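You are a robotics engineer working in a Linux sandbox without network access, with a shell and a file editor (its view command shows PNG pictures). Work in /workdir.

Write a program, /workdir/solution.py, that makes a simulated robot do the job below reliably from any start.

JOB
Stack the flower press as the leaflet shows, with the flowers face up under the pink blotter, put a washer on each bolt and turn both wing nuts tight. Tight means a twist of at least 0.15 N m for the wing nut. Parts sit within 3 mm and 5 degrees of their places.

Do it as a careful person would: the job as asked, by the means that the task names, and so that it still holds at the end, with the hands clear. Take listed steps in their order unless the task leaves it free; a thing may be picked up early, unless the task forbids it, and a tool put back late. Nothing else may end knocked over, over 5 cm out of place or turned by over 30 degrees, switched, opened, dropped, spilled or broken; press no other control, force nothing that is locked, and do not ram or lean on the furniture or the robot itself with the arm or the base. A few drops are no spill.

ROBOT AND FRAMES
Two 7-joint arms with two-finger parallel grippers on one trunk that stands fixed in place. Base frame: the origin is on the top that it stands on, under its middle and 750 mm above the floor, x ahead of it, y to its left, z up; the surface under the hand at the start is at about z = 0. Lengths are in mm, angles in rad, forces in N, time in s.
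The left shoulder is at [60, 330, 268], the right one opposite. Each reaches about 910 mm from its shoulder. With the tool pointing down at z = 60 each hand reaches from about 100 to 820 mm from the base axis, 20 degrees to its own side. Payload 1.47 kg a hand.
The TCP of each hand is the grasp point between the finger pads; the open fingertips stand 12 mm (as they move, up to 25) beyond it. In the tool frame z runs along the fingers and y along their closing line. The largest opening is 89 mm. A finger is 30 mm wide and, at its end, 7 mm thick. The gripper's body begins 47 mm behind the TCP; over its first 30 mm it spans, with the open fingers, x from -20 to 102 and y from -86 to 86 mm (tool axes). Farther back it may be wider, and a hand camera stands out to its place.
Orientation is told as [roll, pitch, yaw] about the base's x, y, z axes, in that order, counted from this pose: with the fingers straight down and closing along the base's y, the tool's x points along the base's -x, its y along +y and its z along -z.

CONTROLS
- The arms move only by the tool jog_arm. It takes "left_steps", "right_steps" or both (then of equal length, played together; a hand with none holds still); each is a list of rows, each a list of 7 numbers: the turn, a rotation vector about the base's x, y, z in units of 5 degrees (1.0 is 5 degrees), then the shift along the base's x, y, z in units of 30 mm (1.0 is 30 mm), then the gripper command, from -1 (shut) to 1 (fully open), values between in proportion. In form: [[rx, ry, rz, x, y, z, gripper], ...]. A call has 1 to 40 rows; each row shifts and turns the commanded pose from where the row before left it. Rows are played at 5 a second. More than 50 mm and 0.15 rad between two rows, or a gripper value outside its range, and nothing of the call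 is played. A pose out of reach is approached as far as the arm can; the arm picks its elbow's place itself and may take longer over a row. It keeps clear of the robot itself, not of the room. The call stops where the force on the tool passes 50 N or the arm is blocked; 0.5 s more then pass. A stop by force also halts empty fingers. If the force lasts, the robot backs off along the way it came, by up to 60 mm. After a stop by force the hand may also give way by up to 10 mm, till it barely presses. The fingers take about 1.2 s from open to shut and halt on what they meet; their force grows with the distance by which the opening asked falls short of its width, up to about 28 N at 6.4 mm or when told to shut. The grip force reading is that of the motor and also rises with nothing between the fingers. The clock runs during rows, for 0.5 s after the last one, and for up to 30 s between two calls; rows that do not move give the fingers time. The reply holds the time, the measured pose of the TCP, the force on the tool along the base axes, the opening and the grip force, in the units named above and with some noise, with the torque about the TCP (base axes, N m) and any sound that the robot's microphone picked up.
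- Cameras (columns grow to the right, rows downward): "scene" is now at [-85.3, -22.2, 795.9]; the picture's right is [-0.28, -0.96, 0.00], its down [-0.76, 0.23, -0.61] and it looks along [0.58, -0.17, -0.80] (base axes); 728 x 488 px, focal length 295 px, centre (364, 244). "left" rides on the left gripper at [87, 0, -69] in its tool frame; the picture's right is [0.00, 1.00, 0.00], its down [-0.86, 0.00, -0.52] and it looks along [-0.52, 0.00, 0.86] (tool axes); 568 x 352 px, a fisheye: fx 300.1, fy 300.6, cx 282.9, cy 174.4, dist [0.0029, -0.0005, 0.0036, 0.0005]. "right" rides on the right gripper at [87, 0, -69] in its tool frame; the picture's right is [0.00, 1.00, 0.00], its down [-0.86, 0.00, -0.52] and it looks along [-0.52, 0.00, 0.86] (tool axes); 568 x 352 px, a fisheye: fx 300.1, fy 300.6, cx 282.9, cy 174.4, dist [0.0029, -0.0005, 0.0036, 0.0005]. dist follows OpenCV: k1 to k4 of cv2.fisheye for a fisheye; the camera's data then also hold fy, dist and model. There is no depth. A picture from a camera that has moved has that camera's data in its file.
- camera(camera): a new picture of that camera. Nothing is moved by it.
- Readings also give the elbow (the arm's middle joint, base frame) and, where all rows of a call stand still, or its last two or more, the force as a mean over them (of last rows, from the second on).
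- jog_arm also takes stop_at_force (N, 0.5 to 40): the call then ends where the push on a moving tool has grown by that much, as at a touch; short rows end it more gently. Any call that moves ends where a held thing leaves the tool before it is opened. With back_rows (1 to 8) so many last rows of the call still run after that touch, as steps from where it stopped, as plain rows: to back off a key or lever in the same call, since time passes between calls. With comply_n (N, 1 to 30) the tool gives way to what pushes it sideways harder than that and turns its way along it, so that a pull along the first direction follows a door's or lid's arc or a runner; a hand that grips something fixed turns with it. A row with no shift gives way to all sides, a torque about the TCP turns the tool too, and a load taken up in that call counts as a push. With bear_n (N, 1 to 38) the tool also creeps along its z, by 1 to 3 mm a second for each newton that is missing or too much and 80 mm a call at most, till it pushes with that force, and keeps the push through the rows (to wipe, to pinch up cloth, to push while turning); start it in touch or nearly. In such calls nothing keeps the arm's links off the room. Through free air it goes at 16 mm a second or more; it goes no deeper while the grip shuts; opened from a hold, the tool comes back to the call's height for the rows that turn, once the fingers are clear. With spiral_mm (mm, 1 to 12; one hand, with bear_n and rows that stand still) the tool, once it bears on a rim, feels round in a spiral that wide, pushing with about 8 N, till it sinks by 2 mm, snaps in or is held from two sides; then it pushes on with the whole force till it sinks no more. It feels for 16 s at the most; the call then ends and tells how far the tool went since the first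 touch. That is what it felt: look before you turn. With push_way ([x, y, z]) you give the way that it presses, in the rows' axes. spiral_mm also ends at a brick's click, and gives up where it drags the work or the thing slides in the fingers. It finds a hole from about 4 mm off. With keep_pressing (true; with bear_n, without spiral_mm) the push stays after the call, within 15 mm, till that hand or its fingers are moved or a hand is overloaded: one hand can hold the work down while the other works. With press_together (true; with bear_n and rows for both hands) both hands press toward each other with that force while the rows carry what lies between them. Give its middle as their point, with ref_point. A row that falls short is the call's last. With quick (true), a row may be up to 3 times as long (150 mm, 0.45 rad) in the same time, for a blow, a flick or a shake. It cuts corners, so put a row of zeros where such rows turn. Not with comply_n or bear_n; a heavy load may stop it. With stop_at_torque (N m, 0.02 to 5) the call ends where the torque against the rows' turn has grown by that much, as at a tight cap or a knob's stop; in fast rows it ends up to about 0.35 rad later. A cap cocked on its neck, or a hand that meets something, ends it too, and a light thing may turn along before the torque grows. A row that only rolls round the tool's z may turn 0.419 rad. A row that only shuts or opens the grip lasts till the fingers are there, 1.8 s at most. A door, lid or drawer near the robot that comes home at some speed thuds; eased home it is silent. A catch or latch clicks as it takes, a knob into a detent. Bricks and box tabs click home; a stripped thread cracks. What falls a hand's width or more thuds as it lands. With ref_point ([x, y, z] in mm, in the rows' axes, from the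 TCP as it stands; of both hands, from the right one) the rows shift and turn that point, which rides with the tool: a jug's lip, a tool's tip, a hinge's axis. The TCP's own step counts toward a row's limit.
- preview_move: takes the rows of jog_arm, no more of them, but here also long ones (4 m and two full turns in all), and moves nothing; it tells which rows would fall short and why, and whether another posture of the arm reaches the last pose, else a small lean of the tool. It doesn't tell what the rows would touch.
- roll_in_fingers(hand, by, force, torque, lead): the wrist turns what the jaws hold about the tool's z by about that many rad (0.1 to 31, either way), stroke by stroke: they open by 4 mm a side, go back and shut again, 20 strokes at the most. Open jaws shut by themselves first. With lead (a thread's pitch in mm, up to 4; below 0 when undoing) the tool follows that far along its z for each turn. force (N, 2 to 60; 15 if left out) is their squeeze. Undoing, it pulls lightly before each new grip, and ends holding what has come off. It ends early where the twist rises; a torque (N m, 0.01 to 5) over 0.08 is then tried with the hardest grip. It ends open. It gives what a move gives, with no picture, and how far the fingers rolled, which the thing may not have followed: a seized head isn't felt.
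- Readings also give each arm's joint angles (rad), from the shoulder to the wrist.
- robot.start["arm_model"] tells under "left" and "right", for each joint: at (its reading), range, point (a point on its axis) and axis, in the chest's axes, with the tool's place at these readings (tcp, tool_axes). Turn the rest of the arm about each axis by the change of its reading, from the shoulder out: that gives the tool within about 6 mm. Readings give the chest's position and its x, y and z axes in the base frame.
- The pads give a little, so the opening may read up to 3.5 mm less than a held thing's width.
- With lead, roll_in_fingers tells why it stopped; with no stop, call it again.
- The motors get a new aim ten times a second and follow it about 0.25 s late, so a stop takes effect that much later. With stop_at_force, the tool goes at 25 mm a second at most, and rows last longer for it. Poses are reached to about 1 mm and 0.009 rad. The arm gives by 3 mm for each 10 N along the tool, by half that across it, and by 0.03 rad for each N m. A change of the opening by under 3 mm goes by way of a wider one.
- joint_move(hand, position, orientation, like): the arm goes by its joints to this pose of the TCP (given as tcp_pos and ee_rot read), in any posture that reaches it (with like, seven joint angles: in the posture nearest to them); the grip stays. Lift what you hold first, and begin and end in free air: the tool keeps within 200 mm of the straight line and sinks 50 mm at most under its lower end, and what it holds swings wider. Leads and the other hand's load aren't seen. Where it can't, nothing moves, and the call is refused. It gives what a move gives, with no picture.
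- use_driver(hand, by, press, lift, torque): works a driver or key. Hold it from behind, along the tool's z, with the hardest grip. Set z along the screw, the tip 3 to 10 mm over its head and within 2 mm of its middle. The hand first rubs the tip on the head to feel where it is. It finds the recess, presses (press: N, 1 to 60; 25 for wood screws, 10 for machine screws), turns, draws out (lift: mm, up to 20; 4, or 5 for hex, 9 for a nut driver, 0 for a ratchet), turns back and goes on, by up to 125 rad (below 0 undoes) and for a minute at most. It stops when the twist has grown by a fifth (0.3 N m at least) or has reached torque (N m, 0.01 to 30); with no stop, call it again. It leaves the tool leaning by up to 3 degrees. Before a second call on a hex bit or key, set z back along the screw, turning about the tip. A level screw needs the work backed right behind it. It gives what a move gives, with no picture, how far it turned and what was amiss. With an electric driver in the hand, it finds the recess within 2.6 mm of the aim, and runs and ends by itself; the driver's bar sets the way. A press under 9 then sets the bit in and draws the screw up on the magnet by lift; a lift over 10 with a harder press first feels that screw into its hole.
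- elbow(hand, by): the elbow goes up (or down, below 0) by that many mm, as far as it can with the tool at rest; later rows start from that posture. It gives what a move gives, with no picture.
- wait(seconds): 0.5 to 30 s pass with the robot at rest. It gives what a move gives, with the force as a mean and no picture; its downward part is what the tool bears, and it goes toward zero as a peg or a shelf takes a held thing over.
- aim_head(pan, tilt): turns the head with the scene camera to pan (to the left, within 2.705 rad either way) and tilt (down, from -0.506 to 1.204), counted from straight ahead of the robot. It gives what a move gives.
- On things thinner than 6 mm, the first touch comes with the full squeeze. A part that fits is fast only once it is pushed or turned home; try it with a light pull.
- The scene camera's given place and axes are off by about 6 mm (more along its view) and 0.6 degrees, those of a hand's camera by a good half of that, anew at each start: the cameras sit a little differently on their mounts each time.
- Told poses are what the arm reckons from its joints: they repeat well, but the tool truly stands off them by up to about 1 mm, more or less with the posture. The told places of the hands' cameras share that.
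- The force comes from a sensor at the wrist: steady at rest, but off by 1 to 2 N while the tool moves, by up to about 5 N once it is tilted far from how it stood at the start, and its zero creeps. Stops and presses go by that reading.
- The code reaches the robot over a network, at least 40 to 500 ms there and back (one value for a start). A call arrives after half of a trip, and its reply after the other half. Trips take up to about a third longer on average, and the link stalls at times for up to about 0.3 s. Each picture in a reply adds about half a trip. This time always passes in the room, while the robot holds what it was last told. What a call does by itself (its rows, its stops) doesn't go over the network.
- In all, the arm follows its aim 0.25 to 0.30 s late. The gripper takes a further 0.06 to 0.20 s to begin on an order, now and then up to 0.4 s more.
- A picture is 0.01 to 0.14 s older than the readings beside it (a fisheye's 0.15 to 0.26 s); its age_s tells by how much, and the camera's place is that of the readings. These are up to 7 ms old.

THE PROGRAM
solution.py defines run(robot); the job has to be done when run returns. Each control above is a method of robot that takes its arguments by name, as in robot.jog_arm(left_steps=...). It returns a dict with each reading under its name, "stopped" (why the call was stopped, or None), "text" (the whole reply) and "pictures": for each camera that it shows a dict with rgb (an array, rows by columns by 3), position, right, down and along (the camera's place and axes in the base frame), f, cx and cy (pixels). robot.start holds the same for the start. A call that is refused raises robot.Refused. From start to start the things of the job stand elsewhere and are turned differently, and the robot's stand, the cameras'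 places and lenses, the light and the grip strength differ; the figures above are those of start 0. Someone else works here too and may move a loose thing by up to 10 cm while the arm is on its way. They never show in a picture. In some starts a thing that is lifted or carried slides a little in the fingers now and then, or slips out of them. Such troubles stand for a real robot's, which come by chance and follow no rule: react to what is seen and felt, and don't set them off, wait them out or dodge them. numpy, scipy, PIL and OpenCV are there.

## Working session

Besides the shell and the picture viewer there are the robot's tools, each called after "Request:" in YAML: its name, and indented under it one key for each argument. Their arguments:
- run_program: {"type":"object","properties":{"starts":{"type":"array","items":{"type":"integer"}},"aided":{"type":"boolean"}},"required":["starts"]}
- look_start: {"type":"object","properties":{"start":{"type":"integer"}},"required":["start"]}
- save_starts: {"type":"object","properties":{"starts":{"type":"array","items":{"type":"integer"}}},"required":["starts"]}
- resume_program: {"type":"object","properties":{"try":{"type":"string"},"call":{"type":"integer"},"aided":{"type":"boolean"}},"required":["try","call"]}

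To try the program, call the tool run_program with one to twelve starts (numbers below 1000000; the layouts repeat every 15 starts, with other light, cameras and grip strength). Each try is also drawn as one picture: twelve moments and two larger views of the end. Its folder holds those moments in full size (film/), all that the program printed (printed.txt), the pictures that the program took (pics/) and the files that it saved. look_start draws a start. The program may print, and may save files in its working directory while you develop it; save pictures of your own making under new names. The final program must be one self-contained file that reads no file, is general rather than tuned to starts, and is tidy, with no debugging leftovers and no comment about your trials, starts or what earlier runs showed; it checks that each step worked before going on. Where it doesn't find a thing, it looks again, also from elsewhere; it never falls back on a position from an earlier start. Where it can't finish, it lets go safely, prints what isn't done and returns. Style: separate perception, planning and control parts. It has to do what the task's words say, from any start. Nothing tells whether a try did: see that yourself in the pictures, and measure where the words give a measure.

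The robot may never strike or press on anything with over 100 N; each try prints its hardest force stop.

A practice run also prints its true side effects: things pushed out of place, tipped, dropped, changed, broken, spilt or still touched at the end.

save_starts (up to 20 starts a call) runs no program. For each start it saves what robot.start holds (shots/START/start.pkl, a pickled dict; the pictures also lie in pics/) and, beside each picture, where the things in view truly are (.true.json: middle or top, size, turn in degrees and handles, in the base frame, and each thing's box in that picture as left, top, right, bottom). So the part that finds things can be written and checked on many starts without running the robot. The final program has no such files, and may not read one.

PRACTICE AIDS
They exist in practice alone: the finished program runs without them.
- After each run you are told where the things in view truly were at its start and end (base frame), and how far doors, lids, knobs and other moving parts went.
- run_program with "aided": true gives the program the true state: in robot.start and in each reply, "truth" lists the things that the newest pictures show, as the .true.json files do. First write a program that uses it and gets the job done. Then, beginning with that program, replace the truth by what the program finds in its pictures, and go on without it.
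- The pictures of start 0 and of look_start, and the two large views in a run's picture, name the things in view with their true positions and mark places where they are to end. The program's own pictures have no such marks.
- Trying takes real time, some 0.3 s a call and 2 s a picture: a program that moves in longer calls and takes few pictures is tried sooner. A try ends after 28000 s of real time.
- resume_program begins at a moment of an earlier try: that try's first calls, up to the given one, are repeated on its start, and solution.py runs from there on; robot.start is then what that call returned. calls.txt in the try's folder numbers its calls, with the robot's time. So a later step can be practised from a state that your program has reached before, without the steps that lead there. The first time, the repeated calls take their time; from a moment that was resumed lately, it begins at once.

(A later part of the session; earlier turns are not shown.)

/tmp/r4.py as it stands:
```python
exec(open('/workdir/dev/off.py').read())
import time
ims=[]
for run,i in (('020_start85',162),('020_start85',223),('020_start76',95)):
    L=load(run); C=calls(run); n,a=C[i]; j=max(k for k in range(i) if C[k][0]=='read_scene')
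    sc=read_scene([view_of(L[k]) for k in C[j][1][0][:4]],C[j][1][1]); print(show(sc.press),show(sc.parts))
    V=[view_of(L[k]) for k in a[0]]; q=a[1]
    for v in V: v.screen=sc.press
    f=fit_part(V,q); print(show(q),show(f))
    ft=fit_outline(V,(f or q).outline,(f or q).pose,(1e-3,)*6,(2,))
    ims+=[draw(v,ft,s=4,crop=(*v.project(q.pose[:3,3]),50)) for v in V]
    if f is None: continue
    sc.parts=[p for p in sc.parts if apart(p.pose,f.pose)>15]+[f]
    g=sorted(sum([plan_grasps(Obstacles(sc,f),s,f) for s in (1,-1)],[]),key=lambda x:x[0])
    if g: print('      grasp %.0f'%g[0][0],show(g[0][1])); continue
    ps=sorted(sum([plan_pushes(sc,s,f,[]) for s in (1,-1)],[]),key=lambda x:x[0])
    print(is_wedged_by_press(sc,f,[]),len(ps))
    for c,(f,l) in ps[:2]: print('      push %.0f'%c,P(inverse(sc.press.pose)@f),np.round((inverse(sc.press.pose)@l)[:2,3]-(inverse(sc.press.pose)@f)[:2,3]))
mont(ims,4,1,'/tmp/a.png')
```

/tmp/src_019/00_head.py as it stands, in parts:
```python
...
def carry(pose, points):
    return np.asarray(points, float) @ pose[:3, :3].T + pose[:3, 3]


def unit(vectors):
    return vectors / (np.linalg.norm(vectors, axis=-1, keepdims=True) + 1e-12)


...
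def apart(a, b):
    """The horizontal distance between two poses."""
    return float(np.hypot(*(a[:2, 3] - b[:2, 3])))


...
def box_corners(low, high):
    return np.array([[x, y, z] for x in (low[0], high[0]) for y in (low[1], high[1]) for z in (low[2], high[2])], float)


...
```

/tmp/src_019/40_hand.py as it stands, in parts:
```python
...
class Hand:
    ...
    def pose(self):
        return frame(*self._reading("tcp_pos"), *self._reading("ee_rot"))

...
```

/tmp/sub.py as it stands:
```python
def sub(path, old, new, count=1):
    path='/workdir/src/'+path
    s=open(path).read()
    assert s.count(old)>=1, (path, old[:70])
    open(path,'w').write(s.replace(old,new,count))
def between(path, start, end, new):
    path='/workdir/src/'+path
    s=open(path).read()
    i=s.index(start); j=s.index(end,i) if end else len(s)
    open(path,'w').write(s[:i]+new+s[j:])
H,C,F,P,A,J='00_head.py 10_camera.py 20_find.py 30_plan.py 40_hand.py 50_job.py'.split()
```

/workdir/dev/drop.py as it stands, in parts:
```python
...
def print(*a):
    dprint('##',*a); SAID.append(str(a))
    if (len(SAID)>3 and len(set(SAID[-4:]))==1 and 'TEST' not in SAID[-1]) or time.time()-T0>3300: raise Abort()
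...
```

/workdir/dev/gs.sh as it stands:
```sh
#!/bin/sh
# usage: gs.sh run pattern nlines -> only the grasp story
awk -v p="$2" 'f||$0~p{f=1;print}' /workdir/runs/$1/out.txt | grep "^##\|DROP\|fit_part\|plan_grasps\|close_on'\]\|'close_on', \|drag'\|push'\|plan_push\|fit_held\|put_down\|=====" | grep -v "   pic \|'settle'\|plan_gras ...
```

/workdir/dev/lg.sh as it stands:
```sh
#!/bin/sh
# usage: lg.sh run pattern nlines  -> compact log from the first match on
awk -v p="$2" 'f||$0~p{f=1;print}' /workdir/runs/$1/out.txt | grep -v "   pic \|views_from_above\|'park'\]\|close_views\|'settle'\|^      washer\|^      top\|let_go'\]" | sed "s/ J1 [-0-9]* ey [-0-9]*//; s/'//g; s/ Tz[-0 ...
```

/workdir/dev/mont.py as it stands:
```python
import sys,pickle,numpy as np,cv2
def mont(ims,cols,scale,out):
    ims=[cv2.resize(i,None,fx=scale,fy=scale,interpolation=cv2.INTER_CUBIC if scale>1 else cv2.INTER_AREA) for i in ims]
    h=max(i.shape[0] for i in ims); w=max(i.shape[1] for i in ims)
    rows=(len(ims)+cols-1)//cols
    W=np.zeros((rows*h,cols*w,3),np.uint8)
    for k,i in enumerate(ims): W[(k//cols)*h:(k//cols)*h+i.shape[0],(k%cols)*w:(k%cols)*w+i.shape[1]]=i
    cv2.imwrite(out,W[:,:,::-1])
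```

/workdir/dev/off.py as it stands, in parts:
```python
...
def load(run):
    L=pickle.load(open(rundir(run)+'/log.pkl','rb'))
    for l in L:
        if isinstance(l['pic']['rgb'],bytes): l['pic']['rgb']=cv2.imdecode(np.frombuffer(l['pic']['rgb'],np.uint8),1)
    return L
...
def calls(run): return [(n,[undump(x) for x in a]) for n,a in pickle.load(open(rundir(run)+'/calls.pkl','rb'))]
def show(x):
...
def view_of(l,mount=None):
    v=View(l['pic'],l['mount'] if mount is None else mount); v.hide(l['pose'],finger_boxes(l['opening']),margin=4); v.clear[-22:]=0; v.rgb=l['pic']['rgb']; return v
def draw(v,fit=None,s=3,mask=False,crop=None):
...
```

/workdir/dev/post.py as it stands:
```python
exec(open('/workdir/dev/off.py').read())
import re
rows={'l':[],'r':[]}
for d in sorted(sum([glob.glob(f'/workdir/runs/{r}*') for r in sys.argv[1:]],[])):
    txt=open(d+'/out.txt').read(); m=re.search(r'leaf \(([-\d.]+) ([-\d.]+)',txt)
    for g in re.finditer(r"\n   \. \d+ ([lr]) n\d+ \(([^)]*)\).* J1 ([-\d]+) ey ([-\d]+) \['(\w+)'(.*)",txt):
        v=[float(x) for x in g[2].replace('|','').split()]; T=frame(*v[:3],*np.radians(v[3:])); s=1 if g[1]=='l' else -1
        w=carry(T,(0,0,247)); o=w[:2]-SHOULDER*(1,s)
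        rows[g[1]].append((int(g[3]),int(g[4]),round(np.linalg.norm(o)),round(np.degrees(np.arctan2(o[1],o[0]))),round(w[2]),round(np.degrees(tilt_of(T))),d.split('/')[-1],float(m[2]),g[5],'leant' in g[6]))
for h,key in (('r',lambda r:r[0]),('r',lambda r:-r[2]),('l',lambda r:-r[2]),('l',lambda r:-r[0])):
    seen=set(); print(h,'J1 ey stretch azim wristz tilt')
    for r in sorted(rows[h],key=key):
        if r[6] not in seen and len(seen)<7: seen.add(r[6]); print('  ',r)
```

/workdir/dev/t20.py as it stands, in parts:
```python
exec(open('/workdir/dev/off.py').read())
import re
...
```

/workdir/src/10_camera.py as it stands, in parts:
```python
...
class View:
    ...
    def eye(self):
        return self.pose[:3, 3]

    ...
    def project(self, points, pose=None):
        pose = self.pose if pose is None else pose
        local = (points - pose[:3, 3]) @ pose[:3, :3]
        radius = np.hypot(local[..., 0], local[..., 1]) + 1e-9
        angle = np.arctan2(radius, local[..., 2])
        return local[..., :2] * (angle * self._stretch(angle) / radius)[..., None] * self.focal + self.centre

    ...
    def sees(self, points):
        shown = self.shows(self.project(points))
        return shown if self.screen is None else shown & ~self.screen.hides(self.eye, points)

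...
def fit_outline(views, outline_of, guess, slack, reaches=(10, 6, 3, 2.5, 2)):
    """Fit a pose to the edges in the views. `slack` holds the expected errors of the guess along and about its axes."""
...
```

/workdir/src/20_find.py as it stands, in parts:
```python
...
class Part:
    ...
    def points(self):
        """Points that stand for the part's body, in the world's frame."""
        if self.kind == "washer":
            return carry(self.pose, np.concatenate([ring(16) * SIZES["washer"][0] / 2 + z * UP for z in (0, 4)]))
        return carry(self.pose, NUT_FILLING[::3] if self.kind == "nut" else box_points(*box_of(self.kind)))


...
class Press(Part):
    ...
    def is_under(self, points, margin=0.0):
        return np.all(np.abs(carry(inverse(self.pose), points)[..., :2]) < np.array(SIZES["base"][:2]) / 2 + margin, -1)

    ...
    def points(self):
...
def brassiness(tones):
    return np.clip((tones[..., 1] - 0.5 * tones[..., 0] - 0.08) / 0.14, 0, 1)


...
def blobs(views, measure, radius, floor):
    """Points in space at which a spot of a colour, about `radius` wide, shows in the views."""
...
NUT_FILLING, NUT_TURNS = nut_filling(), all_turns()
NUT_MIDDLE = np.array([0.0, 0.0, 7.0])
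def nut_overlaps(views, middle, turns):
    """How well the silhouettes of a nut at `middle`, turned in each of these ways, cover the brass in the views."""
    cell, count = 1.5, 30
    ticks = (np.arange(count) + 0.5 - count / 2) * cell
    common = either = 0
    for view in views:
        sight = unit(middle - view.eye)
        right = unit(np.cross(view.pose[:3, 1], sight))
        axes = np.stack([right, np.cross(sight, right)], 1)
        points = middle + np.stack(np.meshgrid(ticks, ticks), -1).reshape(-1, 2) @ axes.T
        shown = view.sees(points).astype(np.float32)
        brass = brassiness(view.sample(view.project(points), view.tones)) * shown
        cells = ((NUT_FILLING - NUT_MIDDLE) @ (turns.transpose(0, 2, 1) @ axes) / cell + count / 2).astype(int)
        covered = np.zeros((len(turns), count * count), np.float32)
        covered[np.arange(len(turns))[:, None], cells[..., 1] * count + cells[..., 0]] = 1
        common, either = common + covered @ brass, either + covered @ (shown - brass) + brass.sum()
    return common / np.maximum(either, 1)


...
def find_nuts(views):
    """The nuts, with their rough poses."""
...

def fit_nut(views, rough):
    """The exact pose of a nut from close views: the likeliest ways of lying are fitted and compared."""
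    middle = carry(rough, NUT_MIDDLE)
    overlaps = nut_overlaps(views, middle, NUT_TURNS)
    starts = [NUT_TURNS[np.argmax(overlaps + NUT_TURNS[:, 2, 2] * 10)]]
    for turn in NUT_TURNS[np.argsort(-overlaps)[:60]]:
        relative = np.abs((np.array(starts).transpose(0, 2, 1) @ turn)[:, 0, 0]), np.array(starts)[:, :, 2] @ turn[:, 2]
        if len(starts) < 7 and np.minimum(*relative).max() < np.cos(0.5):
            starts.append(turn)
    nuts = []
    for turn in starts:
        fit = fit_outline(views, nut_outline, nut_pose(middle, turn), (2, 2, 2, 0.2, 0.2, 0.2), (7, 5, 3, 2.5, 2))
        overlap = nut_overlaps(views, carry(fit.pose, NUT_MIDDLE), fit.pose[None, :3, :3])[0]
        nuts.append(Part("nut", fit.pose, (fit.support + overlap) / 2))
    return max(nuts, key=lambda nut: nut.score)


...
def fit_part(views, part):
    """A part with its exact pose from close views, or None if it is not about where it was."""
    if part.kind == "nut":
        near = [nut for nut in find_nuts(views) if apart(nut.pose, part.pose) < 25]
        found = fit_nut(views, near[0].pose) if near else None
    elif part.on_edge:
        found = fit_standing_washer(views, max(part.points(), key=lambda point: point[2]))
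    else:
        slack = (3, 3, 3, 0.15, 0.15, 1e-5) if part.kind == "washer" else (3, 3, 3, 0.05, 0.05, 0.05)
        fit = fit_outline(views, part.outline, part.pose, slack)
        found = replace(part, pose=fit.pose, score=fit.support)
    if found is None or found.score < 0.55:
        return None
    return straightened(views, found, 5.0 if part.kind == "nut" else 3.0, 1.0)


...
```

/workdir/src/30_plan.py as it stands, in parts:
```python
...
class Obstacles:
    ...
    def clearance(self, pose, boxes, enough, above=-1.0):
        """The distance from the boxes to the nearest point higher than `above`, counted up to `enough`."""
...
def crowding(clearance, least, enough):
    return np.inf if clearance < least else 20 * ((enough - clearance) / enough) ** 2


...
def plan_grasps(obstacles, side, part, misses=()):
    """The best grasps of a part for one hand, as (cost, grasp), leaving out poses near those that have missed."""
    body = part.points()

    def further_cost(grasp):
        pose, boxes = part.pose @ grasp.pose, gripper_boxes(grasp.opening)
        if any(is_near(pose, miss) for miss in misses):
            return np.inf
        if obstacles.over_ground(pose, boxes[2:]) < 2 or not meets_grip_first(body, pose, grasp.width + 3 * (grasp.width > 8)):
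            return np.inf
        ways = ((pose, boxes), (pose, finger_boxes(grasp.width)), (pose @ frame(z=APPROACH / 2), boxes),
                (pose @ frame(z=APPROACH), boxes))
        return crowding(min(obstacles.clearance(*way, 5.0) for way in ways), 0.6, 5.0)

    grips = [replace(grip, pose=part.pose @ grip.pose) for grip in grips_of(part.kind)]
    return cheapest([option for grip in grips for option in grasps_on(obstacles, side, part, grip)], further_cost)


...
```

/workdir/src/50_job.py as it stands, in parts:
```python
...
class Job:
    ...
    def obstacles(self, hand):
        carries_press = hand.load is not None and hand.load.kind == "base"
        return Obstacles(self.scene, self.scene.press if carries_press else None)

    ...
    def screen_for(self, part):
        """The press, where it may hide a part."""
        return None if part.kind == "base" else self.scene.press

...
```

View /tmp/a.png

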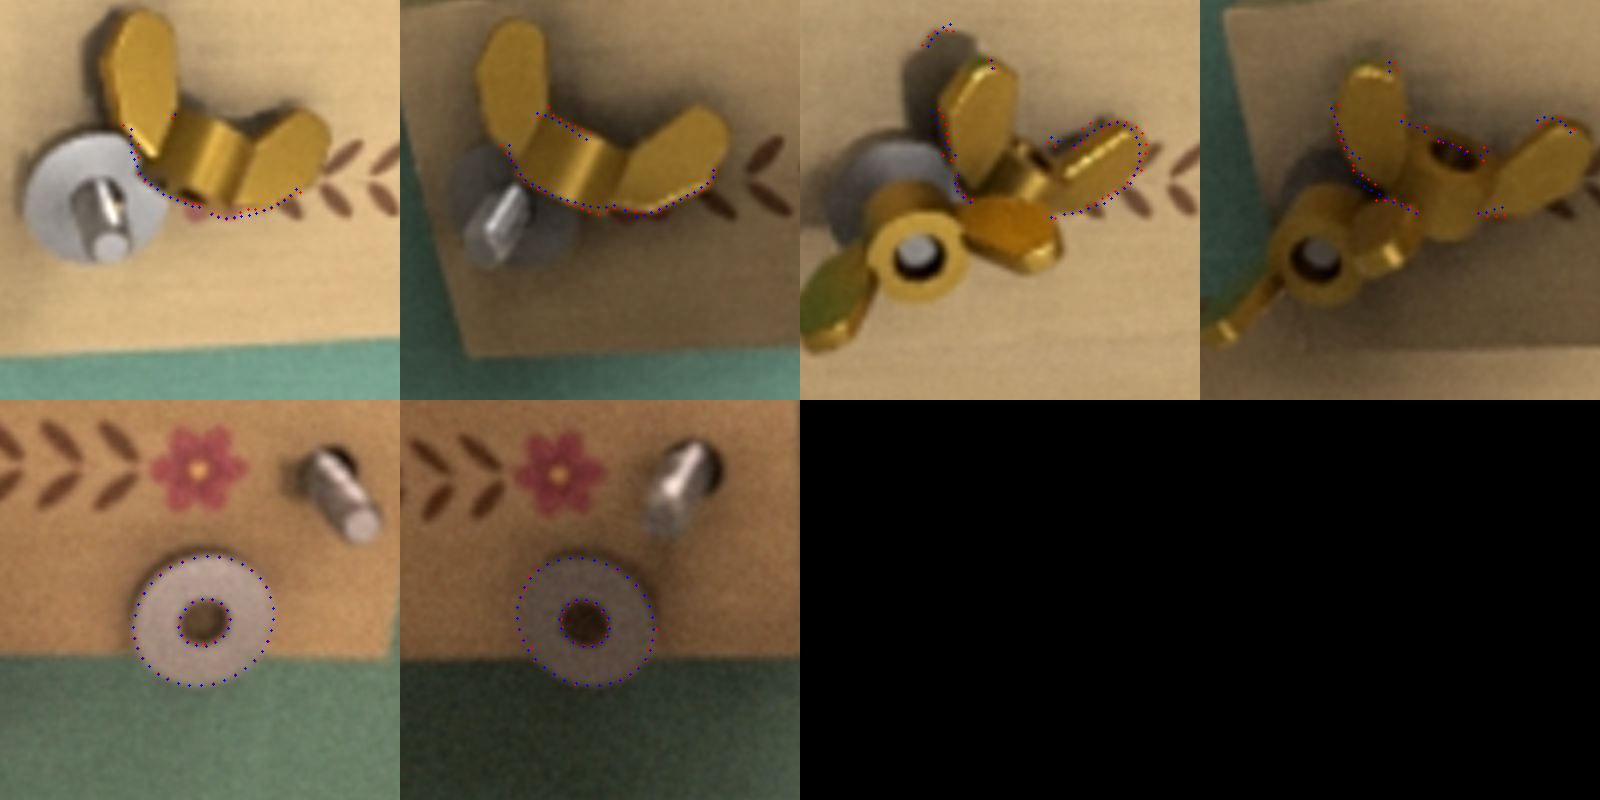

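```bash
cd /workdir; cat > /tmp/e.py <<'E'
exec(open('/tmp/sub.py').read())
sub(F,'shown = view.sees(points).astype(np.float32)','shown = view.sees(points + 12 * unit(view.eye - points)).astype(np.float32)')
sub(J,'''        """The press, where it may hide a part."""
        return None if part.kind == "base" else self.scene.press''','''        """The press, if it may hide a part."""
        return None if self.scene.press.is_under(part.points().mean(0)) else self.scene.press''')
between(P,'        return crowding(min(obstacles.clearance(*way, 5.0) for way in ways)','    grips = [replace(grip','''        tips = carry(pose, np.concatenate([box_corners(*box) for box in ways[1][1]]))[:, 2].min()
        above = tips - 0.3 if grasp.on_ground else -1
        return crowding(min(obstacles.clearance(*way, 5.0, above) for way in ways), 0.6, 5.0)

''')
E
python /tmp/e.py; sed -i 's/for v in V: v.screen=sc.press/for v in V: v.screen=None if sc.press.is_under(q.points().mean(0)) else sc.press/' /tmp/r4.py; python /tmp/r4.py; grep -l "85.4 -0.1 98.1\|64.8 -2.8" runs/020_*/out.txt; sh dev/gs.sh 020_start85 "fit_part #101" 12 150;  sh dev/gs.sh 020_start86 "fit_part #137" 20 150
```

```text
PRESS (454.5 82.9 8.0 | -0.0 -0.0 93.0) L5 w[-1, 1] n[] s0.95 [nut (307.8 44.0 -3.0 | 0.0 0.0 75.0) s0.72, nut (452.9 131.1 52.8 | 71.1 17.1 69.3) s0.62]
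nut (452.9 131.1 52.8 | 71.1 17.1 69.3) s0.62 None
PRESS (384.3 80.5 8.0 | -0.0 -0.0 93.1) L5 w[-1, 1] n[] s0.68 [nut (306.1 43.3 -3.0 | 0.0 0.0 75.0) s0.87, nut (386.0 131.1 59.1 | 126.0 0.0 60.0) s0.66]
nut (386.0 131.1 59.1 | 126.0 0.0 60.0) s0.67 None
PRESS (419.9 58.0 8.0 | 0.0 0.0 90.1) L5 w[1] n[] s0.91 [washer (401.5 9.7 45.6 | -3.2 -0.0 0.0) s0.87, nut (610.1 32.6 -2.0 | 0.0 0.0 135.0) s0.83, nut (303.3 226.3 8.3 | 20.0 30.6 125.5) s0.82]
washer (401.5 9.7 45.6 | -3.2 -0.0 0.0) s0.87 washer (401.3 10.6 47.3 | -0.0 -0.0 0.0) s1.00
      grasp 6 grasp (0.0 -0.0 24.7 | 0.0 0.0 135.0) w18 o31 g1 sq1
runs/020_start85/out.txt
runs/020_start86/out.txt
 > fit_part #101 washer (420.8 28.2 15.4 | 85.4 -0.1 98.1) s0.66
 > plan_grasps #102 [[60.04, grasp (-0.0 23.0 -6.7 | -0.0 85.4 90.0) w18 o31 g0 sq0
   . 748 l n8 (412.4 26.9 36.9 | -0.1 0.0 -171.8) w30.8/31.0 F[-0.1, 0.7, -0.3] [advance, close_on] {4.0}  
   . 750 l n2 (412.8 26.8 37.3 | 0.0 0.2 -171.8) w17.2/13.5 F[-0.2, 0.6, -0.5] [set_opening, close_on]   
   . 752 l n4 (412.4 26.9 47.3 | 0.0 0.2 -171.8) w17.2/13.5 F[0.0, 0.5, -0.6] [lift, close_on]   
 > fit_held #104 washer (420.5 27.0 51.9 | 86.3 -0.1 97.3) s0.90
 > plan_put_downs #105 [[45.77, (535.0 -4.3 37.6 | 0.4 22.4 153.4)
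   . 757 l n15 (535.1 -5.1 46.8 | 0.6 22.4 153.6) w17.2/13.5 F[-0.2, 0.2, -0.8] [put_down, fetch]   
   . 760 l n10 (535.5 -5.2 37.2 | 0.6 22.4 153.6) w17.2/13.5 F[-0.1, 0.1, 0.0] [advance, put_down] {3.0} STOP
   . 763 l n4 (527.2 -0.4 59.1 | 0.6 22.4 153.6) w27.2/27.2 F[0.0, 0.4, -0.5] [put_down, fetch]   
 > fit_part #106 None
##  the washer is not where it was seen.
 > fit_part #137 washer (468.2 -160.5 17.0 | 64.8 -2.8 174.6) s0.74
 > plan_grasps #138 [[36.72, grasp (-6.0 22.4 11.1 | 0.0 48.7 105.0) w18 o31 g0 sq0
##  the washer has moved.
 > fit_part #145 washer (468.5 -163.1 14.3 | 86.2 0.3 167.7) s0.72
 > plan_grasps #146 [[65.94, grasp (0.0 22.9 -7.0 | -0.0 86.2 90.0) w18 o31 g0 sq0
##  the washer has moved.
 > fit_part #153 washer (465.6 -163.8 16.4 | 89.6 0.0 174.1) s0.89
 > plan_grasps #154 [[53.81, grasp (-6.4 23.8 -2.2 | 0.0 74.6 105.0) w18 o31 g0 sq0
   . 1304 r n8 (472.2 -167.1 40.3 | -15.2 -14.6 -92.0) w30.7/31.0 F[0.0, -0.2, 0.8] [advance, close_on] {4.0}  
   . 1306 r n2 (472.2 -167.0 40.8 | -15.1 -14.5 -91.9) w17.0/13.5 F[0.1, 0.1, 0.6] [set_opening, close_on]   
   . 1307 r n4 (472.1 -167.0 50.1 | -15.1 -14.5 -91.9) w17.0/13.5 F[-0.4, 0.0, 0.5] [lift, close_on]   
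 > fit_held #156 washer (467.2 -164.4 51.4 | 90.1 0.0 174.7) s1.00
 > plan_put_downs #157 [[34.71, (511.2 -162.9 36.8 | -0.1 15.6 -161.1)
   . 1314 r n22 (512.2 -164.3 46.4 | -0.2 15.7 -160.8) w17.0/13.5 F[0.0, 0.2, 0.4] [put_down, fetch]   
   . 1316 r n10 (513.2 -164.1 35.4 | -0.1 15.7 -160.9) w17.0/13.5 F[-0.1, 0.1, 1.2] [advance, put_down] {3.0}  
   . 1319 r n4 (506.7 -166.5 58.1 | -0.1 15.7 -161.3) w26.3/27.0 F[0.0, 0.2, 0.2] [put_down, fetch]   
 > fit_part #158 washer (525.3 -160.8 8.5 | -0.0 0.0 101.9) s1.00
 > plan_grasps #159 [[8.00, grasp (0.0 -0.0 25.3 | 0.0 0.0 30.0) w18 o31 g1 sq1
   . 1335 r n7 (526.2 -161.2 36.8 | -0.0 -0.3 -152.8) w30.7/31.0 F[-0.1, 0.3, 0.9] [advance, close_on] {4.0}  
   . 1338 r n12 (526.3 -161.2 32.1 | -0.0 -0.3 -152.8) w30.7/31.0 F[-0.4, 0.2, 1.5] [advance, close_on] {2.5} STOP
```

```bash
cd /workdir; cat > /tmp/r5.py <<'E'
exec(open('/workdir/dev/off.py').read())
ims=[]
for run,i in (('020_start85',162),('020_start85',223)):
    L=load(run); C=calls(run); n,a=C[i]
    V=[view_of(L[k]) for k in a[0]]; q=a[1]
    print(show(blobs(V, brassiness, 11.0, 0.2)))
    near=[nut for nut in find_nuts(V) if apart(nut.pose, q.pose) < 25]; print(show(near))
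    f=fit_nut(V,near[0].pose if near else q.pose); print(show(f))
    ft=fit_outline(V,f.outline,f.pose,(1e-3,)*6,(2,)); print(ft.support)
    for v in V:
        ims.append(draw(v,ft,s=3,crop=(*v.project(q.pose[:3,3]),60)))
        v.rgb=(np.repeat(brassiness(v.tones)[...,None],3,2)*255).astype(np.uint8); ims.append(draw(v,s=3,crop=(*v.project(q.pose[:3,3]),60)))
mont(ims,4,1,'/tmp/a.png')
E
python /tmp/r5.py
```

```text
[spot (454.2 125.4 44.0 | 0.0 0.0 0.0) s0.37, spot (466.5 139.2 54.0 | 0.0 0.0 0.0) s0.35, spot (317.7 51.5 14.0 | 0.0 0.0 0.0) s0.21]
[nut (447.8 123.6 41.8 | 71.1 17.1 99.3) s0.51, nut (465.0 144.7 49.9 | 51.8 -18.0 28.7) s0.52]
nut (447.9 129.4 44.0 | 112.4 -0.8 69.8) s0.43
0.3977272727272727
[spot (387.4 130.2 60.0 | 0.0 0.0 0.0) s0.39, spot (375.2 148.6 61.0 | 0.0 0.0 0.0) s0.27]
[nut (388.9 131.7 53.3 | 15.7 8.9 -73.8) s0.50, nut (375.2 152.7 55.3 | 20.0 30.6 -54.5) s0.36]
nut (394.1 131.0 64.9 | 116.0 18.7 -71.6) s0.43
0.3419811320754717
```

View /tmp/a.png

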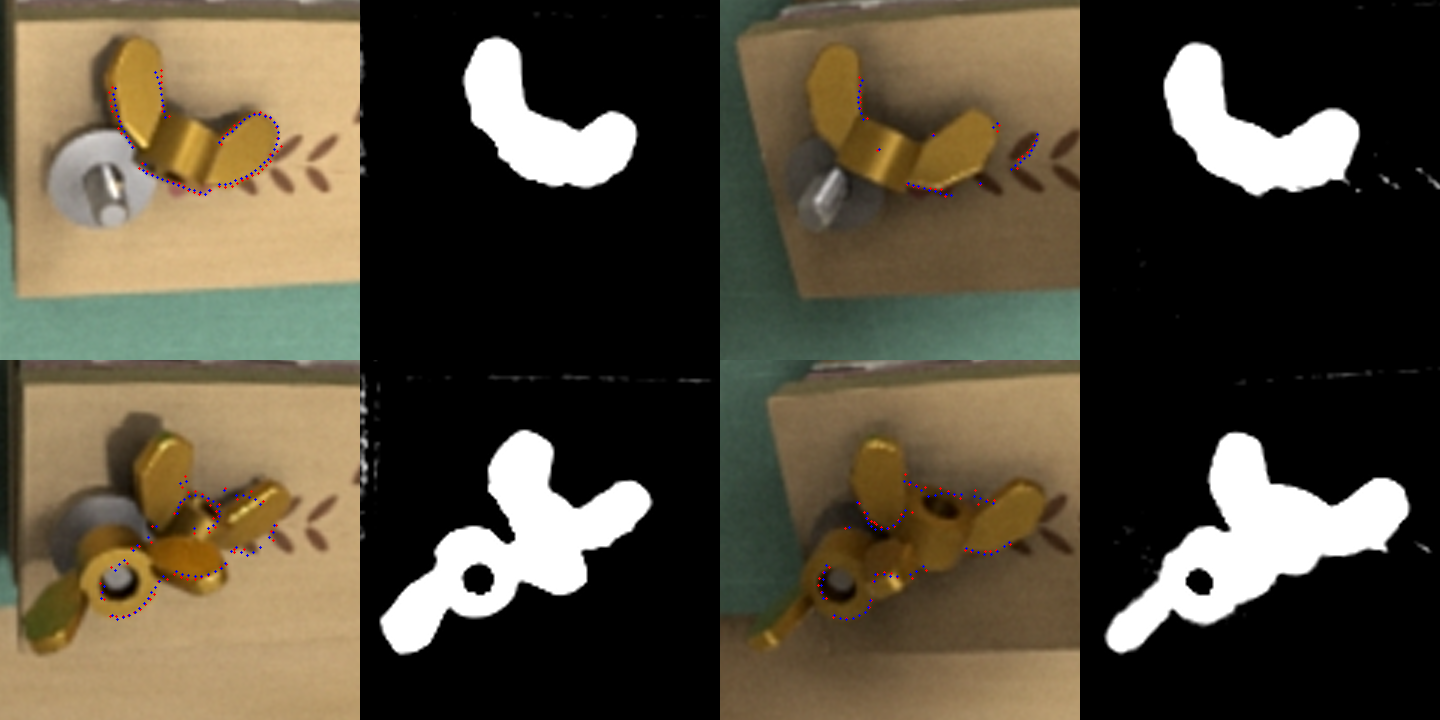

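```bash
cd /workdir; cat > /tmp/e.py <<'E'
exec(open('/tmp/sub.py').read())
sub(F,'''def fit_nut(views, rough):
    """The exact pose of a nut from close views: the likeliest ways of lying are fitted and compared."""
    middle = carry(rough, NUT_MIDDLE)
''','''def best_nut_middle(views, middle):
    """The place near this one at which a nut, however it lies, covers the brass best."""
    for step in (5, 5, 4, 3, 3, 2):
        places = middle + step * np.concatenate([np.zeros((1, 3)), np.eye(3), -np.eye(3)])
        middle = max(places, key=lambda place: nut_overlaps(views, place, NUT_TURNS[::2]).max())
    return middle


def fit_nut(views, middle):
    """The exact pose of a nut from close views: the likeliest ways of lying are fitted and compared."""
''')
between(F,'        near = [nut for nut in find_nuts(views) if apart','    elif part.on_edge:','''        middles = [carry(nut.pose, NUT_MIDDLE) for nut in find_nuts(views) if apart(nut.pose, part.pose) < 25]
        found = fit_nut(views, middles[0]) if middles else None
        if found and found.score < 0.72:
            others = [fit_nut(views, best_nut_middle(views, start)) for start in (middles[0], part.points().mean(0))]
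            found = max([found, *others], key=lambda nut: nut.score)
''')
E
python /tmp/e.py; time python /tmp/r4.py; grep -h "fit_part.* nut" runs/019_*/out.txt runs/020_*/out.txt | awk '{print $(NF-2)}' | sort | uniq -c | tr '\n' ' '
```

```text
PRESS (454.5 82.9 8.0 | -0.0 -0.0 93.0) L5 w[-1, 1] n[] s0.95 [nut (307.8 44.0 -3.0 | 0.0 0.0 75.0) s0.72, nut (452.9 131.1 52.8 | 71.1 17.1 69.3) s0.62]
nut (452.9 131.1 52.8 | 71.1 17.1 69.3) s0.62 nut (456.4 135.0 57.9 | 122.5 2.8 62.3) s0.79
      grasp 51 grasp (-0.0 24.6 4.7 | -0.0 77.5 90.0) w32 o45 g1 sq0
PRESS (384.3 80.5 8.0 | -0.0 -0.0 93.1) L5 w[-1, 1] n[] s0.68 [nut (306.1 43.3 -3.0 | 0.0 0.0 75.0) s0.87, nut (386.0 131.1 59.1 | 126.0 0.0 60.0) s0.66]
nut (386.0 131.1 59.1 | 126.0 0.0 60.0) s0.67 nut (381.6 129.5 52.6 | 91.0 -15.9 63.1) s0.63
      grasp 43 grasp (6.2 21.9 20.1 | -0.4 46.0 73.8) w31 o45 g1 sq0
PRESS (419.9 58.0 8.0 | 0.0 0.0 90.1) L5 w[1] n[] s0.91 [washer (401.5 9.7 45.6 | -3.2 -0.0 0.0) s0.87, nut (610.1 32.6 -2.0 | 0.0 0.0 135.0) s0.83, nut (303.3 226.3 8.3 | 20.0 30.6 125.5) s0.82]
washer (401.5 9.7 45.6 | -3.2 -0.0 0.0) s0.87 washer (401.3 10.6 47.3 | -0.0 -0.0 0.0) s1.00
      grasp 6 grasp (0.0 -0.0 24.7 | 0.0 0.0 135.0) w18 o31 g1 sq1
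      2 s0.59       1 s0.61       1 s0.72       1 s0.73       3 s0.77       2 s0.78       1 s0.79       2 s0.80       6 s0.81       4 s0.82      10 s0.83      12 s0.84      13 s0.85      19 s0.86      21 s0.87      26 s0.88      33 s0.89      33 s0.90      31 s0.91      17 s0.92       7 s0.93       1 s0.94       1 s0.95 
real	0m26.436s
user	0m30.355s
sys	0m0.711s
```

```bash
cd /workdir; python dev/post.py 020_ | cut -c1-200; sh dev/lg.sh 020_start83 "starting the left nut" 400 150 | grep -n "" | awk '/fit_part/{c++} c>=2' | grep "fit_\|advance\|##" | head -40 | cut -d: -f2-
```

```text
r J1 ey stretch azim wristz tilt
   (-5, -329, 393, 0, 229, 58, '020_start86', -29.9, 'travel', False)
   (14, -273, 521, 37, 352, 1, '020_start77', -32.0, 'travel', False)
   (15, -301, 439, 25, 350, 0, '020_start81', -10.0, 'travel', False)
   (18, -386, 272, 0, 412, 22, '020_start75', 56.0, 'views_from_above', False)
   (18, -386, 272, 0, 412, 22, '020_start76', 2.0, 'views_from_above', False)
   (18, -386, 271, 0, 413, 22, '020_start78', 48.0, 'views_from_above', False)
   (18, -386, 271, 0, 413, 22, '020_start79', 10.0, 'views_from_above', False)
r J1 ey stretch azim wristz tilt
   (31, -196, 666, 31, 271, 30, '020_start78', 48.0, 'pick_up', False)
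   (35, -185, 653, 30, 256, 38, '020_start81', -10.0, 'put_down', False)
   (40, -190, 612, 44, 340, 0, '020_start85', 20.0, 'travel', False)
   (40, -205, 582, 45, 346, 0, '020_start83', 8.0, 'travel', False)
   (42, -210, 578, 39, 359, 0, '020_start86', -29.9, 'travel', False)
   (44, -211, 571, 40, 359, 0, '020_start77', -32.0, 'travel', False)
   (50, -194, 569, 45, 340, 0, '020_start76', 2.0, 'travel', False)
l J1 ey stretch azim wristz tilt
   (12, 274, 670, -13, 274, 27, '020_start77', -32.0, 'pick_up', False)
   (57, 115, 656, -58, 273, 30, '020_start81', -10.0, 'settle', False)
   (62, 123, 653, -56, 349, 0, '020_start89', -46.0, 'travel', False)
   (41, 190, 635, -34, 360, 0, '020_start78', 48.0, 'travel', False)
   (39, 205, 607, -34, 359, 0, '020_start86', -29.9, 'travel', False)
   (18, 263, 602, -19, 297, 7, '020_start79', 10.0, 'settle', False)
   (43, 212, 571, -38, 359, 0, '020_start83', 8.0, 'travel', False)
l J1 ey stretch azim wristz tilt
   (72, 154, 583, -55, 351, 0, '020_start78', 48.0, 'travel', False)
   (71, 213, 517, -51, 376, 0, '020_start89', -46.0, 'lift', False)
   (67, 197, 548, -50, 387, 0, '020_start80', -8.0, 'travel', False)
   (67, 248, 488, -38, 386, 0, '020_start85', 20.0, 'travel', False)
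   (67, 209, 514, -48, 350, 0, '020_start86', -29.9, 'travel', False)
   (66, 159, 587, -54, 351, 0, '020_start77', -32.0, 'travel', False)
   (66, 255, 479, -41, 386, 0, '020_start83', 8.0, 'travel', False)
 > fit_part #118 nut (511.0 196.8 8.1 | -0.0 0.0 -47.6) s0.86
   . 852 l n8 (511.4 196.7 35.4 | -0.1 -0.1 -138.0) w45.2/45.0 F[-0.3, -0.3, 0.0] [advance, close_on] {4.0}  
 > fit_held #121 nut (511.0 196.4 43.7 | 0.0 -0.0 -49.8) s0.92
 > fit_held #122 nut (460.1 81.6 76.5 | 0.0 -0.0 4.7) s0.89
 > fit_held #123 nut (410.6 76.5 76.6 | 0.0 -0.0 5.6) s0.86
 > fit_bolts #124 (428.9 66.6 8.0 | -0.0 -0.0 89.3)
 > fit_held #125 nut (429.9 128.1 64.3 | 0.0 -0.0 5.3) s0.89
   . 865 l n13 (430.0 127.6 89.3 | 0.1 0.0 -83.6) w32.0/26.0 F[-0.4, -0.6, 0.1] [advance, thread] {2.0} STOP 4 (left hand): the force on the tool chan
 > fit_held #126 nut (459.7 82.0 75.4 | 0.0 -0.0 4.9) s0.90
 > fit_held #127 nut (410.6 77.1 75.8 | 0.0 -0.0 5.0) s0.89
 > fit_bolts #128 (428.9 66.4 8.0 | -0.0 0.0 89.3)
 > fit_held #129 nut (429.6 128.1 65.4 | 0.0 -0.0 4.9) s0.88
   . 876 l n13 (428.9 127.3 89.1 | 0.1 0.1 -83.6) w32.0/26.0 F[0.2, -0.1, 0.1] [advance, thread] {2.0} STOP 5 (left hand): the force on the tool chang
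 > fit_held #130 nut (460.3 81.9 76.4 | 0.0 -0.0 5.3) s0.89
 > fit_held #131 nut (410.6 77.3 76.8 | 0.0 -0.0 5.1) s0.95
 > fit_bolts #132 (428.8 66.4 8.0 | -0.0 0.0 89.3)
 > fit_held #133 nut (430.7 128.3 65.3 | 0.0 -0.0 4.4) s0.88
   . 887 l n13 (430.4 127.6 89.3 | 0.0 -0.3 -84.0) w32.0/26.0 F[-0.2, -0.3, 0.5] [advance, thread] {2.0} STOP 4 (left hand): the force on the tool cha
 > fit_held #134 nut (459.7 82.0 75.6 | 0.0 -0.0 4.8) s0.90
 > fit_held #135 nut (410.0 76.8 75.6 | 0.0 -0.0 5.8) s0.88
 > fit_bolts #136 (428.9 66.7 8.0 | -0.0 -0.0 89.3)
 > fit_held #137 nut (429.0 128.6 65.2 | 0.0 -0.0 5.1) s0.89
   . 896 l n13 (429.1 128.3 88.0 | -0.1 -0.6 -83.4) w32.0/26.0 F[0.0, -0.5, -0.3] [advance, thread] {2.0} STOP 6 (left hand): the force on the tool ch
 > fit_held #138 nut (459.8 81.5 76.0 | 0.0 -0.0 5.0) s0.90
 > fit_held #139 nut (410.3 76.7 76.3 | 0.0 -0.0 5.7) s0.85
 > fit_bolts #140 (428.9 66.3 8.0 | -0.0 0.0 89.3)
 > fit_held #141 nut (429.6 128.9 65.6 | 0.0 -0.0 4.9) s0.90
   . 905 l n13 (429.7 128.2 88.2 | -0.1 -0.2 -83.8) w32.0/26.0 F[0.0, -0.5, -0.3] [advance, thread] {2.0} STOP 7 (left hand): the force on the tool ch
 > fit_held #142 nut (460.0 81.0 75.9 | 0.0 -0.0 5.0) s0.90
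 > fit_held #143 nut (410.7 76.8 76.2 | 0.0 -0.0 5.3) s0.89
 > fit_bolts #144 (428.8 66.4 8.0 | -0.0 0.0 89.3)
 > fit_held #145 nut (429.9 127.8 65.6 | 0.0 -0.0 4.9) s0.90
   . 916 l n13 (429.5 127.0 89.0 | -0.1 -0.1 -83.9) w31.6/26.0 F[-0.1, -0.6, 0.1] [advance, thread] {2.0} STOP 5 (left hand): the force on the tool ch
## Trouble with starting the left nut: the nut does not go onto the bolts.
   . 926 l n10 (507.9 168.1 35.6 | -0.1 -0.3 151.4) w31.6/26.0 F[-0.4, -0.4, 0.5] [advance, put_down] {3.0} STOP 10 (left hand): the force on the tool
 > fit_seated_nut #148 None
 > fit_seated_nut #149 None
 > fit_part #151 nut (507.9 167.3 9.0 | 0.0 -0.0 61.4) s0.88
## Trouble with starting the left nut: the nut has moved.
 > fit_seated_nut #155 None
```

```bash
cd /workdir; grep "read_scene\|DROP\|=====" runs/020_start78/out.txt | sed 's/.*leaf/leaf/' | cut -c1-70 | uniq | sed -n 4,60p | awk '/leaf/{printf "%s %s %s; ", $2,$3,$8; next} {printf "\n%s ", $0}' | cut -c1-150; echo; cat dev/post.py; cat dev/arm.py | head -40
```

```text
===== placing the base t 94.9 real 132 (272.8 38.0 0.0); 
===== layer 1, the spacer t 163.3 real 207 
===== layer 2, the flower blotter t 222.4 real 260 
===== layer 3, the pink blotter t 282.2 real 317 
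===== layer 4, the spacer t 339.8 real 375 
  DROP spacer (394.8 -138.4 92.5 | -0.2 0.1 -90.0) (273.0 36.0 0.0); (273.1 38.0 0.0); 
===== layer 5, the top t 538.9 real 1206 
===== the left washer t 596.0 real 1256 
  DROP washer (380.0 32.3 95.6 | 0.2 -0.2 140.3) (272.9 38.0 0.0); 
  DROP washer (379.7 32.1 97.8 | -0.1 0.3 164.3) (272.8 36.0 0.0); 
  DROP washer (427.5 36.5 99.3 | 0.0 0.0 140.6) (268.9 34.0 0.0); 
===== the right washer t 870.0 real 1553 
  DROP washer (433.5 -105.6 83.6 | 0.0 0.1 -148.8) (271.0 34.0 0.0); 
===== starting the left nut t 944.2 real 1658 
  DROP nut (435.9 -18.7 100.4 | -0.1 -0.1 -110.5) (270.9 34.0 0.0); 
  DROP nut (463.6 7.0 105.4 | 0.1 -0.2 -59.5) (272.9 36.0 0.0); (270.9 34.0 0.0); 
===== starting the right nut t 1325.4 real 2133 
  DROP nut (408.0 -132.9 102.8 | -0.1 -0.3 -104.0) (282.5 30.0 -3.0); (280.4 28.0 -3.0); 
  DROP nut (432.3 -102.6 99.8 | -0.3 0.0 -23.8) (280.4 28.0 -3.0); 
===== the last look t 1593.2 real 2463 

exec(open('/workdir/dev/off.py').read())
import re
rows={'l':[],'r':[]}
for d in sorted(sum([glob.glob(f'/workdir/runs/{r}*') for r in sys.argv[1:]],[])):
    txt=open(d+'/out.txt').read(); m=re.search(r'leaf \(([-\d.]+) ([-\d.]+)',txt)
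    for g in re.finditer(r"\n   \. \d+ ([lr]) n\d+ \(([^)]*)\).* J1 ([-\d]+) ey ([-\d]+) \['(\w+)'(.*)",txt):
        v=[float(x) for x in g[2].replace('|','').split()]; T=frame(*v[:3],*np.radians(v[3:])); s=1 if g[1]=='l' else -1
        w=carry(T,(0,0,247)); o=w[:2]-SHOULDER*(1,s)
        rows[g[1]].append((int(g[3]),int(g[4]),round(np.linalg.norm(o)),round(np.degrees(np.arctan2(o[1],o[0]))),round(w[2]),round(np.degrees(tilt_of(T))),d.split('/')[-1],float(m[2]),g[5],'leant' in g[6]))
for h,key in (('r',lambda r:r[0]),('r',lambda r:-r[2]),('l',lambda r:-r[2]),('l',lambda r:-r[0])):
    seen=set(); print(h,'J1 ey stretch azim wristz tilt')
    for r in sorted(rows[h],key=key):
        if r[6] not in seen and len(seen)<7: seen.add(r[6]); print('  ',r)
exec(open('/workdir/dev/off.py').read())
ST=pickle.load(open('/workdir/shots/0/start.pkl','rb'))
class Arm:
    def __init__(s,name,q=None):
        m=ST['arm_model'][name]; s.side=1 if name=='left' else -1
        s.at=np.array(m['at']); s.p=np.array(m['point'])+[0,0,268]; s.a=unit(np.array(m['axis'])); s.T0=frame(*(np.array(m['tcp'])+[0,0,268])); s.rng=np.array(m['range']); s.q=s.at.copy() if q is None else np.radians(q)
    def fk(s,q):
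        T=np.eye(4); ps=[];ax=[]
        for i in range(7):
            ps.append(carry(T,s.p[i])); ax.append(T[:3,:3]@s.a[i])
            R=np.eye(4); R[:3,:3]=cv2.Rodrigues(s.a[i]*(q[i]-s.at[i]))[0]; R[:3,3]=s.p[i]-R[:3,:3]@s.p[i]; T=T@R
        return T@s.T0,np.array(ps),np.array(ax)
    def step(s,G):
        for _ in range(4):
            T,ps,ax=s.fk(s.q); J=np.vstack([np.cross(ax,T[:3,3]-ps).T/1000,ax.T])
            e=np.r_[(G[:3,3]-T[:3,3])/1000,Rotation.from_matrix(G[:3,:3]@T[:3,:3].T).as_rotvec()]
            s.q=s.q+J.T@np.linalg.solve(J@J.T+1e-5*np.eye(6),e)
    def co(s,p):
        r=Rotation.from_matrix(p[:3,:3]).as_euler('xyz'); m=middle_yaw(s.side,p); return np.r_[p[:3,3],r[:2],m+wrap(r[2]-m)]
    def move(s,G,a=None):
        a=s.co(s.fk(s.q)[0]) if a is None else a; b=s.co(G); out=[]
        for t in np.linspace(0,1,30)[1:]: s.step(frame(*(a+(b-a)*t))); out.append(np.r_[np.degrees(s.q),s.fk(s.q)[1][3]])
        return np.array(out)
def eye_at(x,y,z,pitch,yaw): return frame(x,y,z,pitch=np.radians(pitch),yaw=yaw)@frame(87,0,-69)
R=np.radians
if __name__=='__main__':
    A=Arm('left',[76,-45,-48,124,-32,90,-143]); a=np.array([412,297,319,0,0,0.])
    for i,p in enumerate((frame(520,330,240,yaw=R(180)),eye_at(500,290,320,25,np.pi),frame(364,300,100,yaw=R(270)),frame(364,300,100,yaw=R(180)),frame(364,300,100,yaw=R(90)),frame(270,345,100,yaw=R(90)),frame(270,345,100,yaw=R(180)),frame(270,345,100,yaw=R(270)),frame(430,160,100,yaw=R(90)),frame(430,160,70,pitch=R(60),yaw=R(90)),frame(520,330,240,yaw=R(180)))):
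        print(i,np.round(A.move(p,a if i==0 else None)[-1]).astype(int).tolist())
```

```bash
cd /workdir; cat > dev/thr.py <<'E'
import sys,glob,re,collections
S=collections.defaultdict(list)
for d in sorted(sum([glob.glob(f'/workdir/runs/{r}*') for r in sys.argv[1:]],[])):
    n=0
    for l in open(d+'/out.txt'):
        if l.startswith('====='): kind='nut' if 'nut' in l else 'washer' if 'washer' in l else 'plate'; n=0
        if "['advance', 'thread']" in l: n+=1; last=l
        if n and ("'lay_on_stack']" in l and 'thread' not in l or "['turn_about', 'start_nut']" in l): S[kind].append(n); n=0
        if n and l.startswith('##'):
            if 'does not go' in l: S[kind].append(99)
            n=0
for k,v in S.items(): print(k,sorted(collections.Counter(v).items()))
E
python dev/thr.py 016_ 017_ 018_ 019_ 020_
```

```text
plate [(1, 202), (2, 8), (4, 1)]
washer [(1, 59), (2, 6), (4, 2)]
nut [(1, 34), (2, 8), (4, 1), (5, 4), (99, 1)]
```

```bash
cd /workdir && ls && wc -l src/*.py && cat dev/mk.sh && cat /tmp/sub.py && ls runs | tail -30
```

```text
__pycache__
dev
pics
runs
shots
solution.py
src
start0
   191 src/00_head.py
   336 src/10_camera.py
   586 src/20_find.py
   437 src/30_plan.py
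   152 src/40_hand.py
   486 src/50_job.py
  2188 total
#!/bin/sh
cd /workdir && cat src/*.py dev/devlib.py $1 > solution.py && python -m py_compile solution.py && python -m pyflakes solution.py 2>/dev/null | head
def sub(path, old, new, count=1):
    path='/workdir/src/'+path
    s=open(path).read()
    assert s.count(old)>=1, (path, old[:70])
    open(path,'w').write(s.replace(old,new,count))
def between(path, start, end, new):
    path='/workdir/src/'+path
    s=open(path).read()
    i=s.index(start); j=s.index(end,i) if end else len(s)
    open(path,'w').write(s[:i]+new+s[j:])
H,C,F,P,A,J='00_head.py 10_camera.py 20_find.py 30_plan.py 40_hand.py 50_job.py'.split()
018_start51
018_start52
018_start53
018_start55
018_start57
018_start58
019_start60
019_start61
019_start62
019_start63
019_start64
019_start66
019_start68
019_start69
019_start70
019_start71
019_start73
019_start74
020_start75
020_start76
020_start77
020_start78
020_start79
020_start80
020_start81
020_start83
020_start85
020_start86
020_start88
020_start89
```

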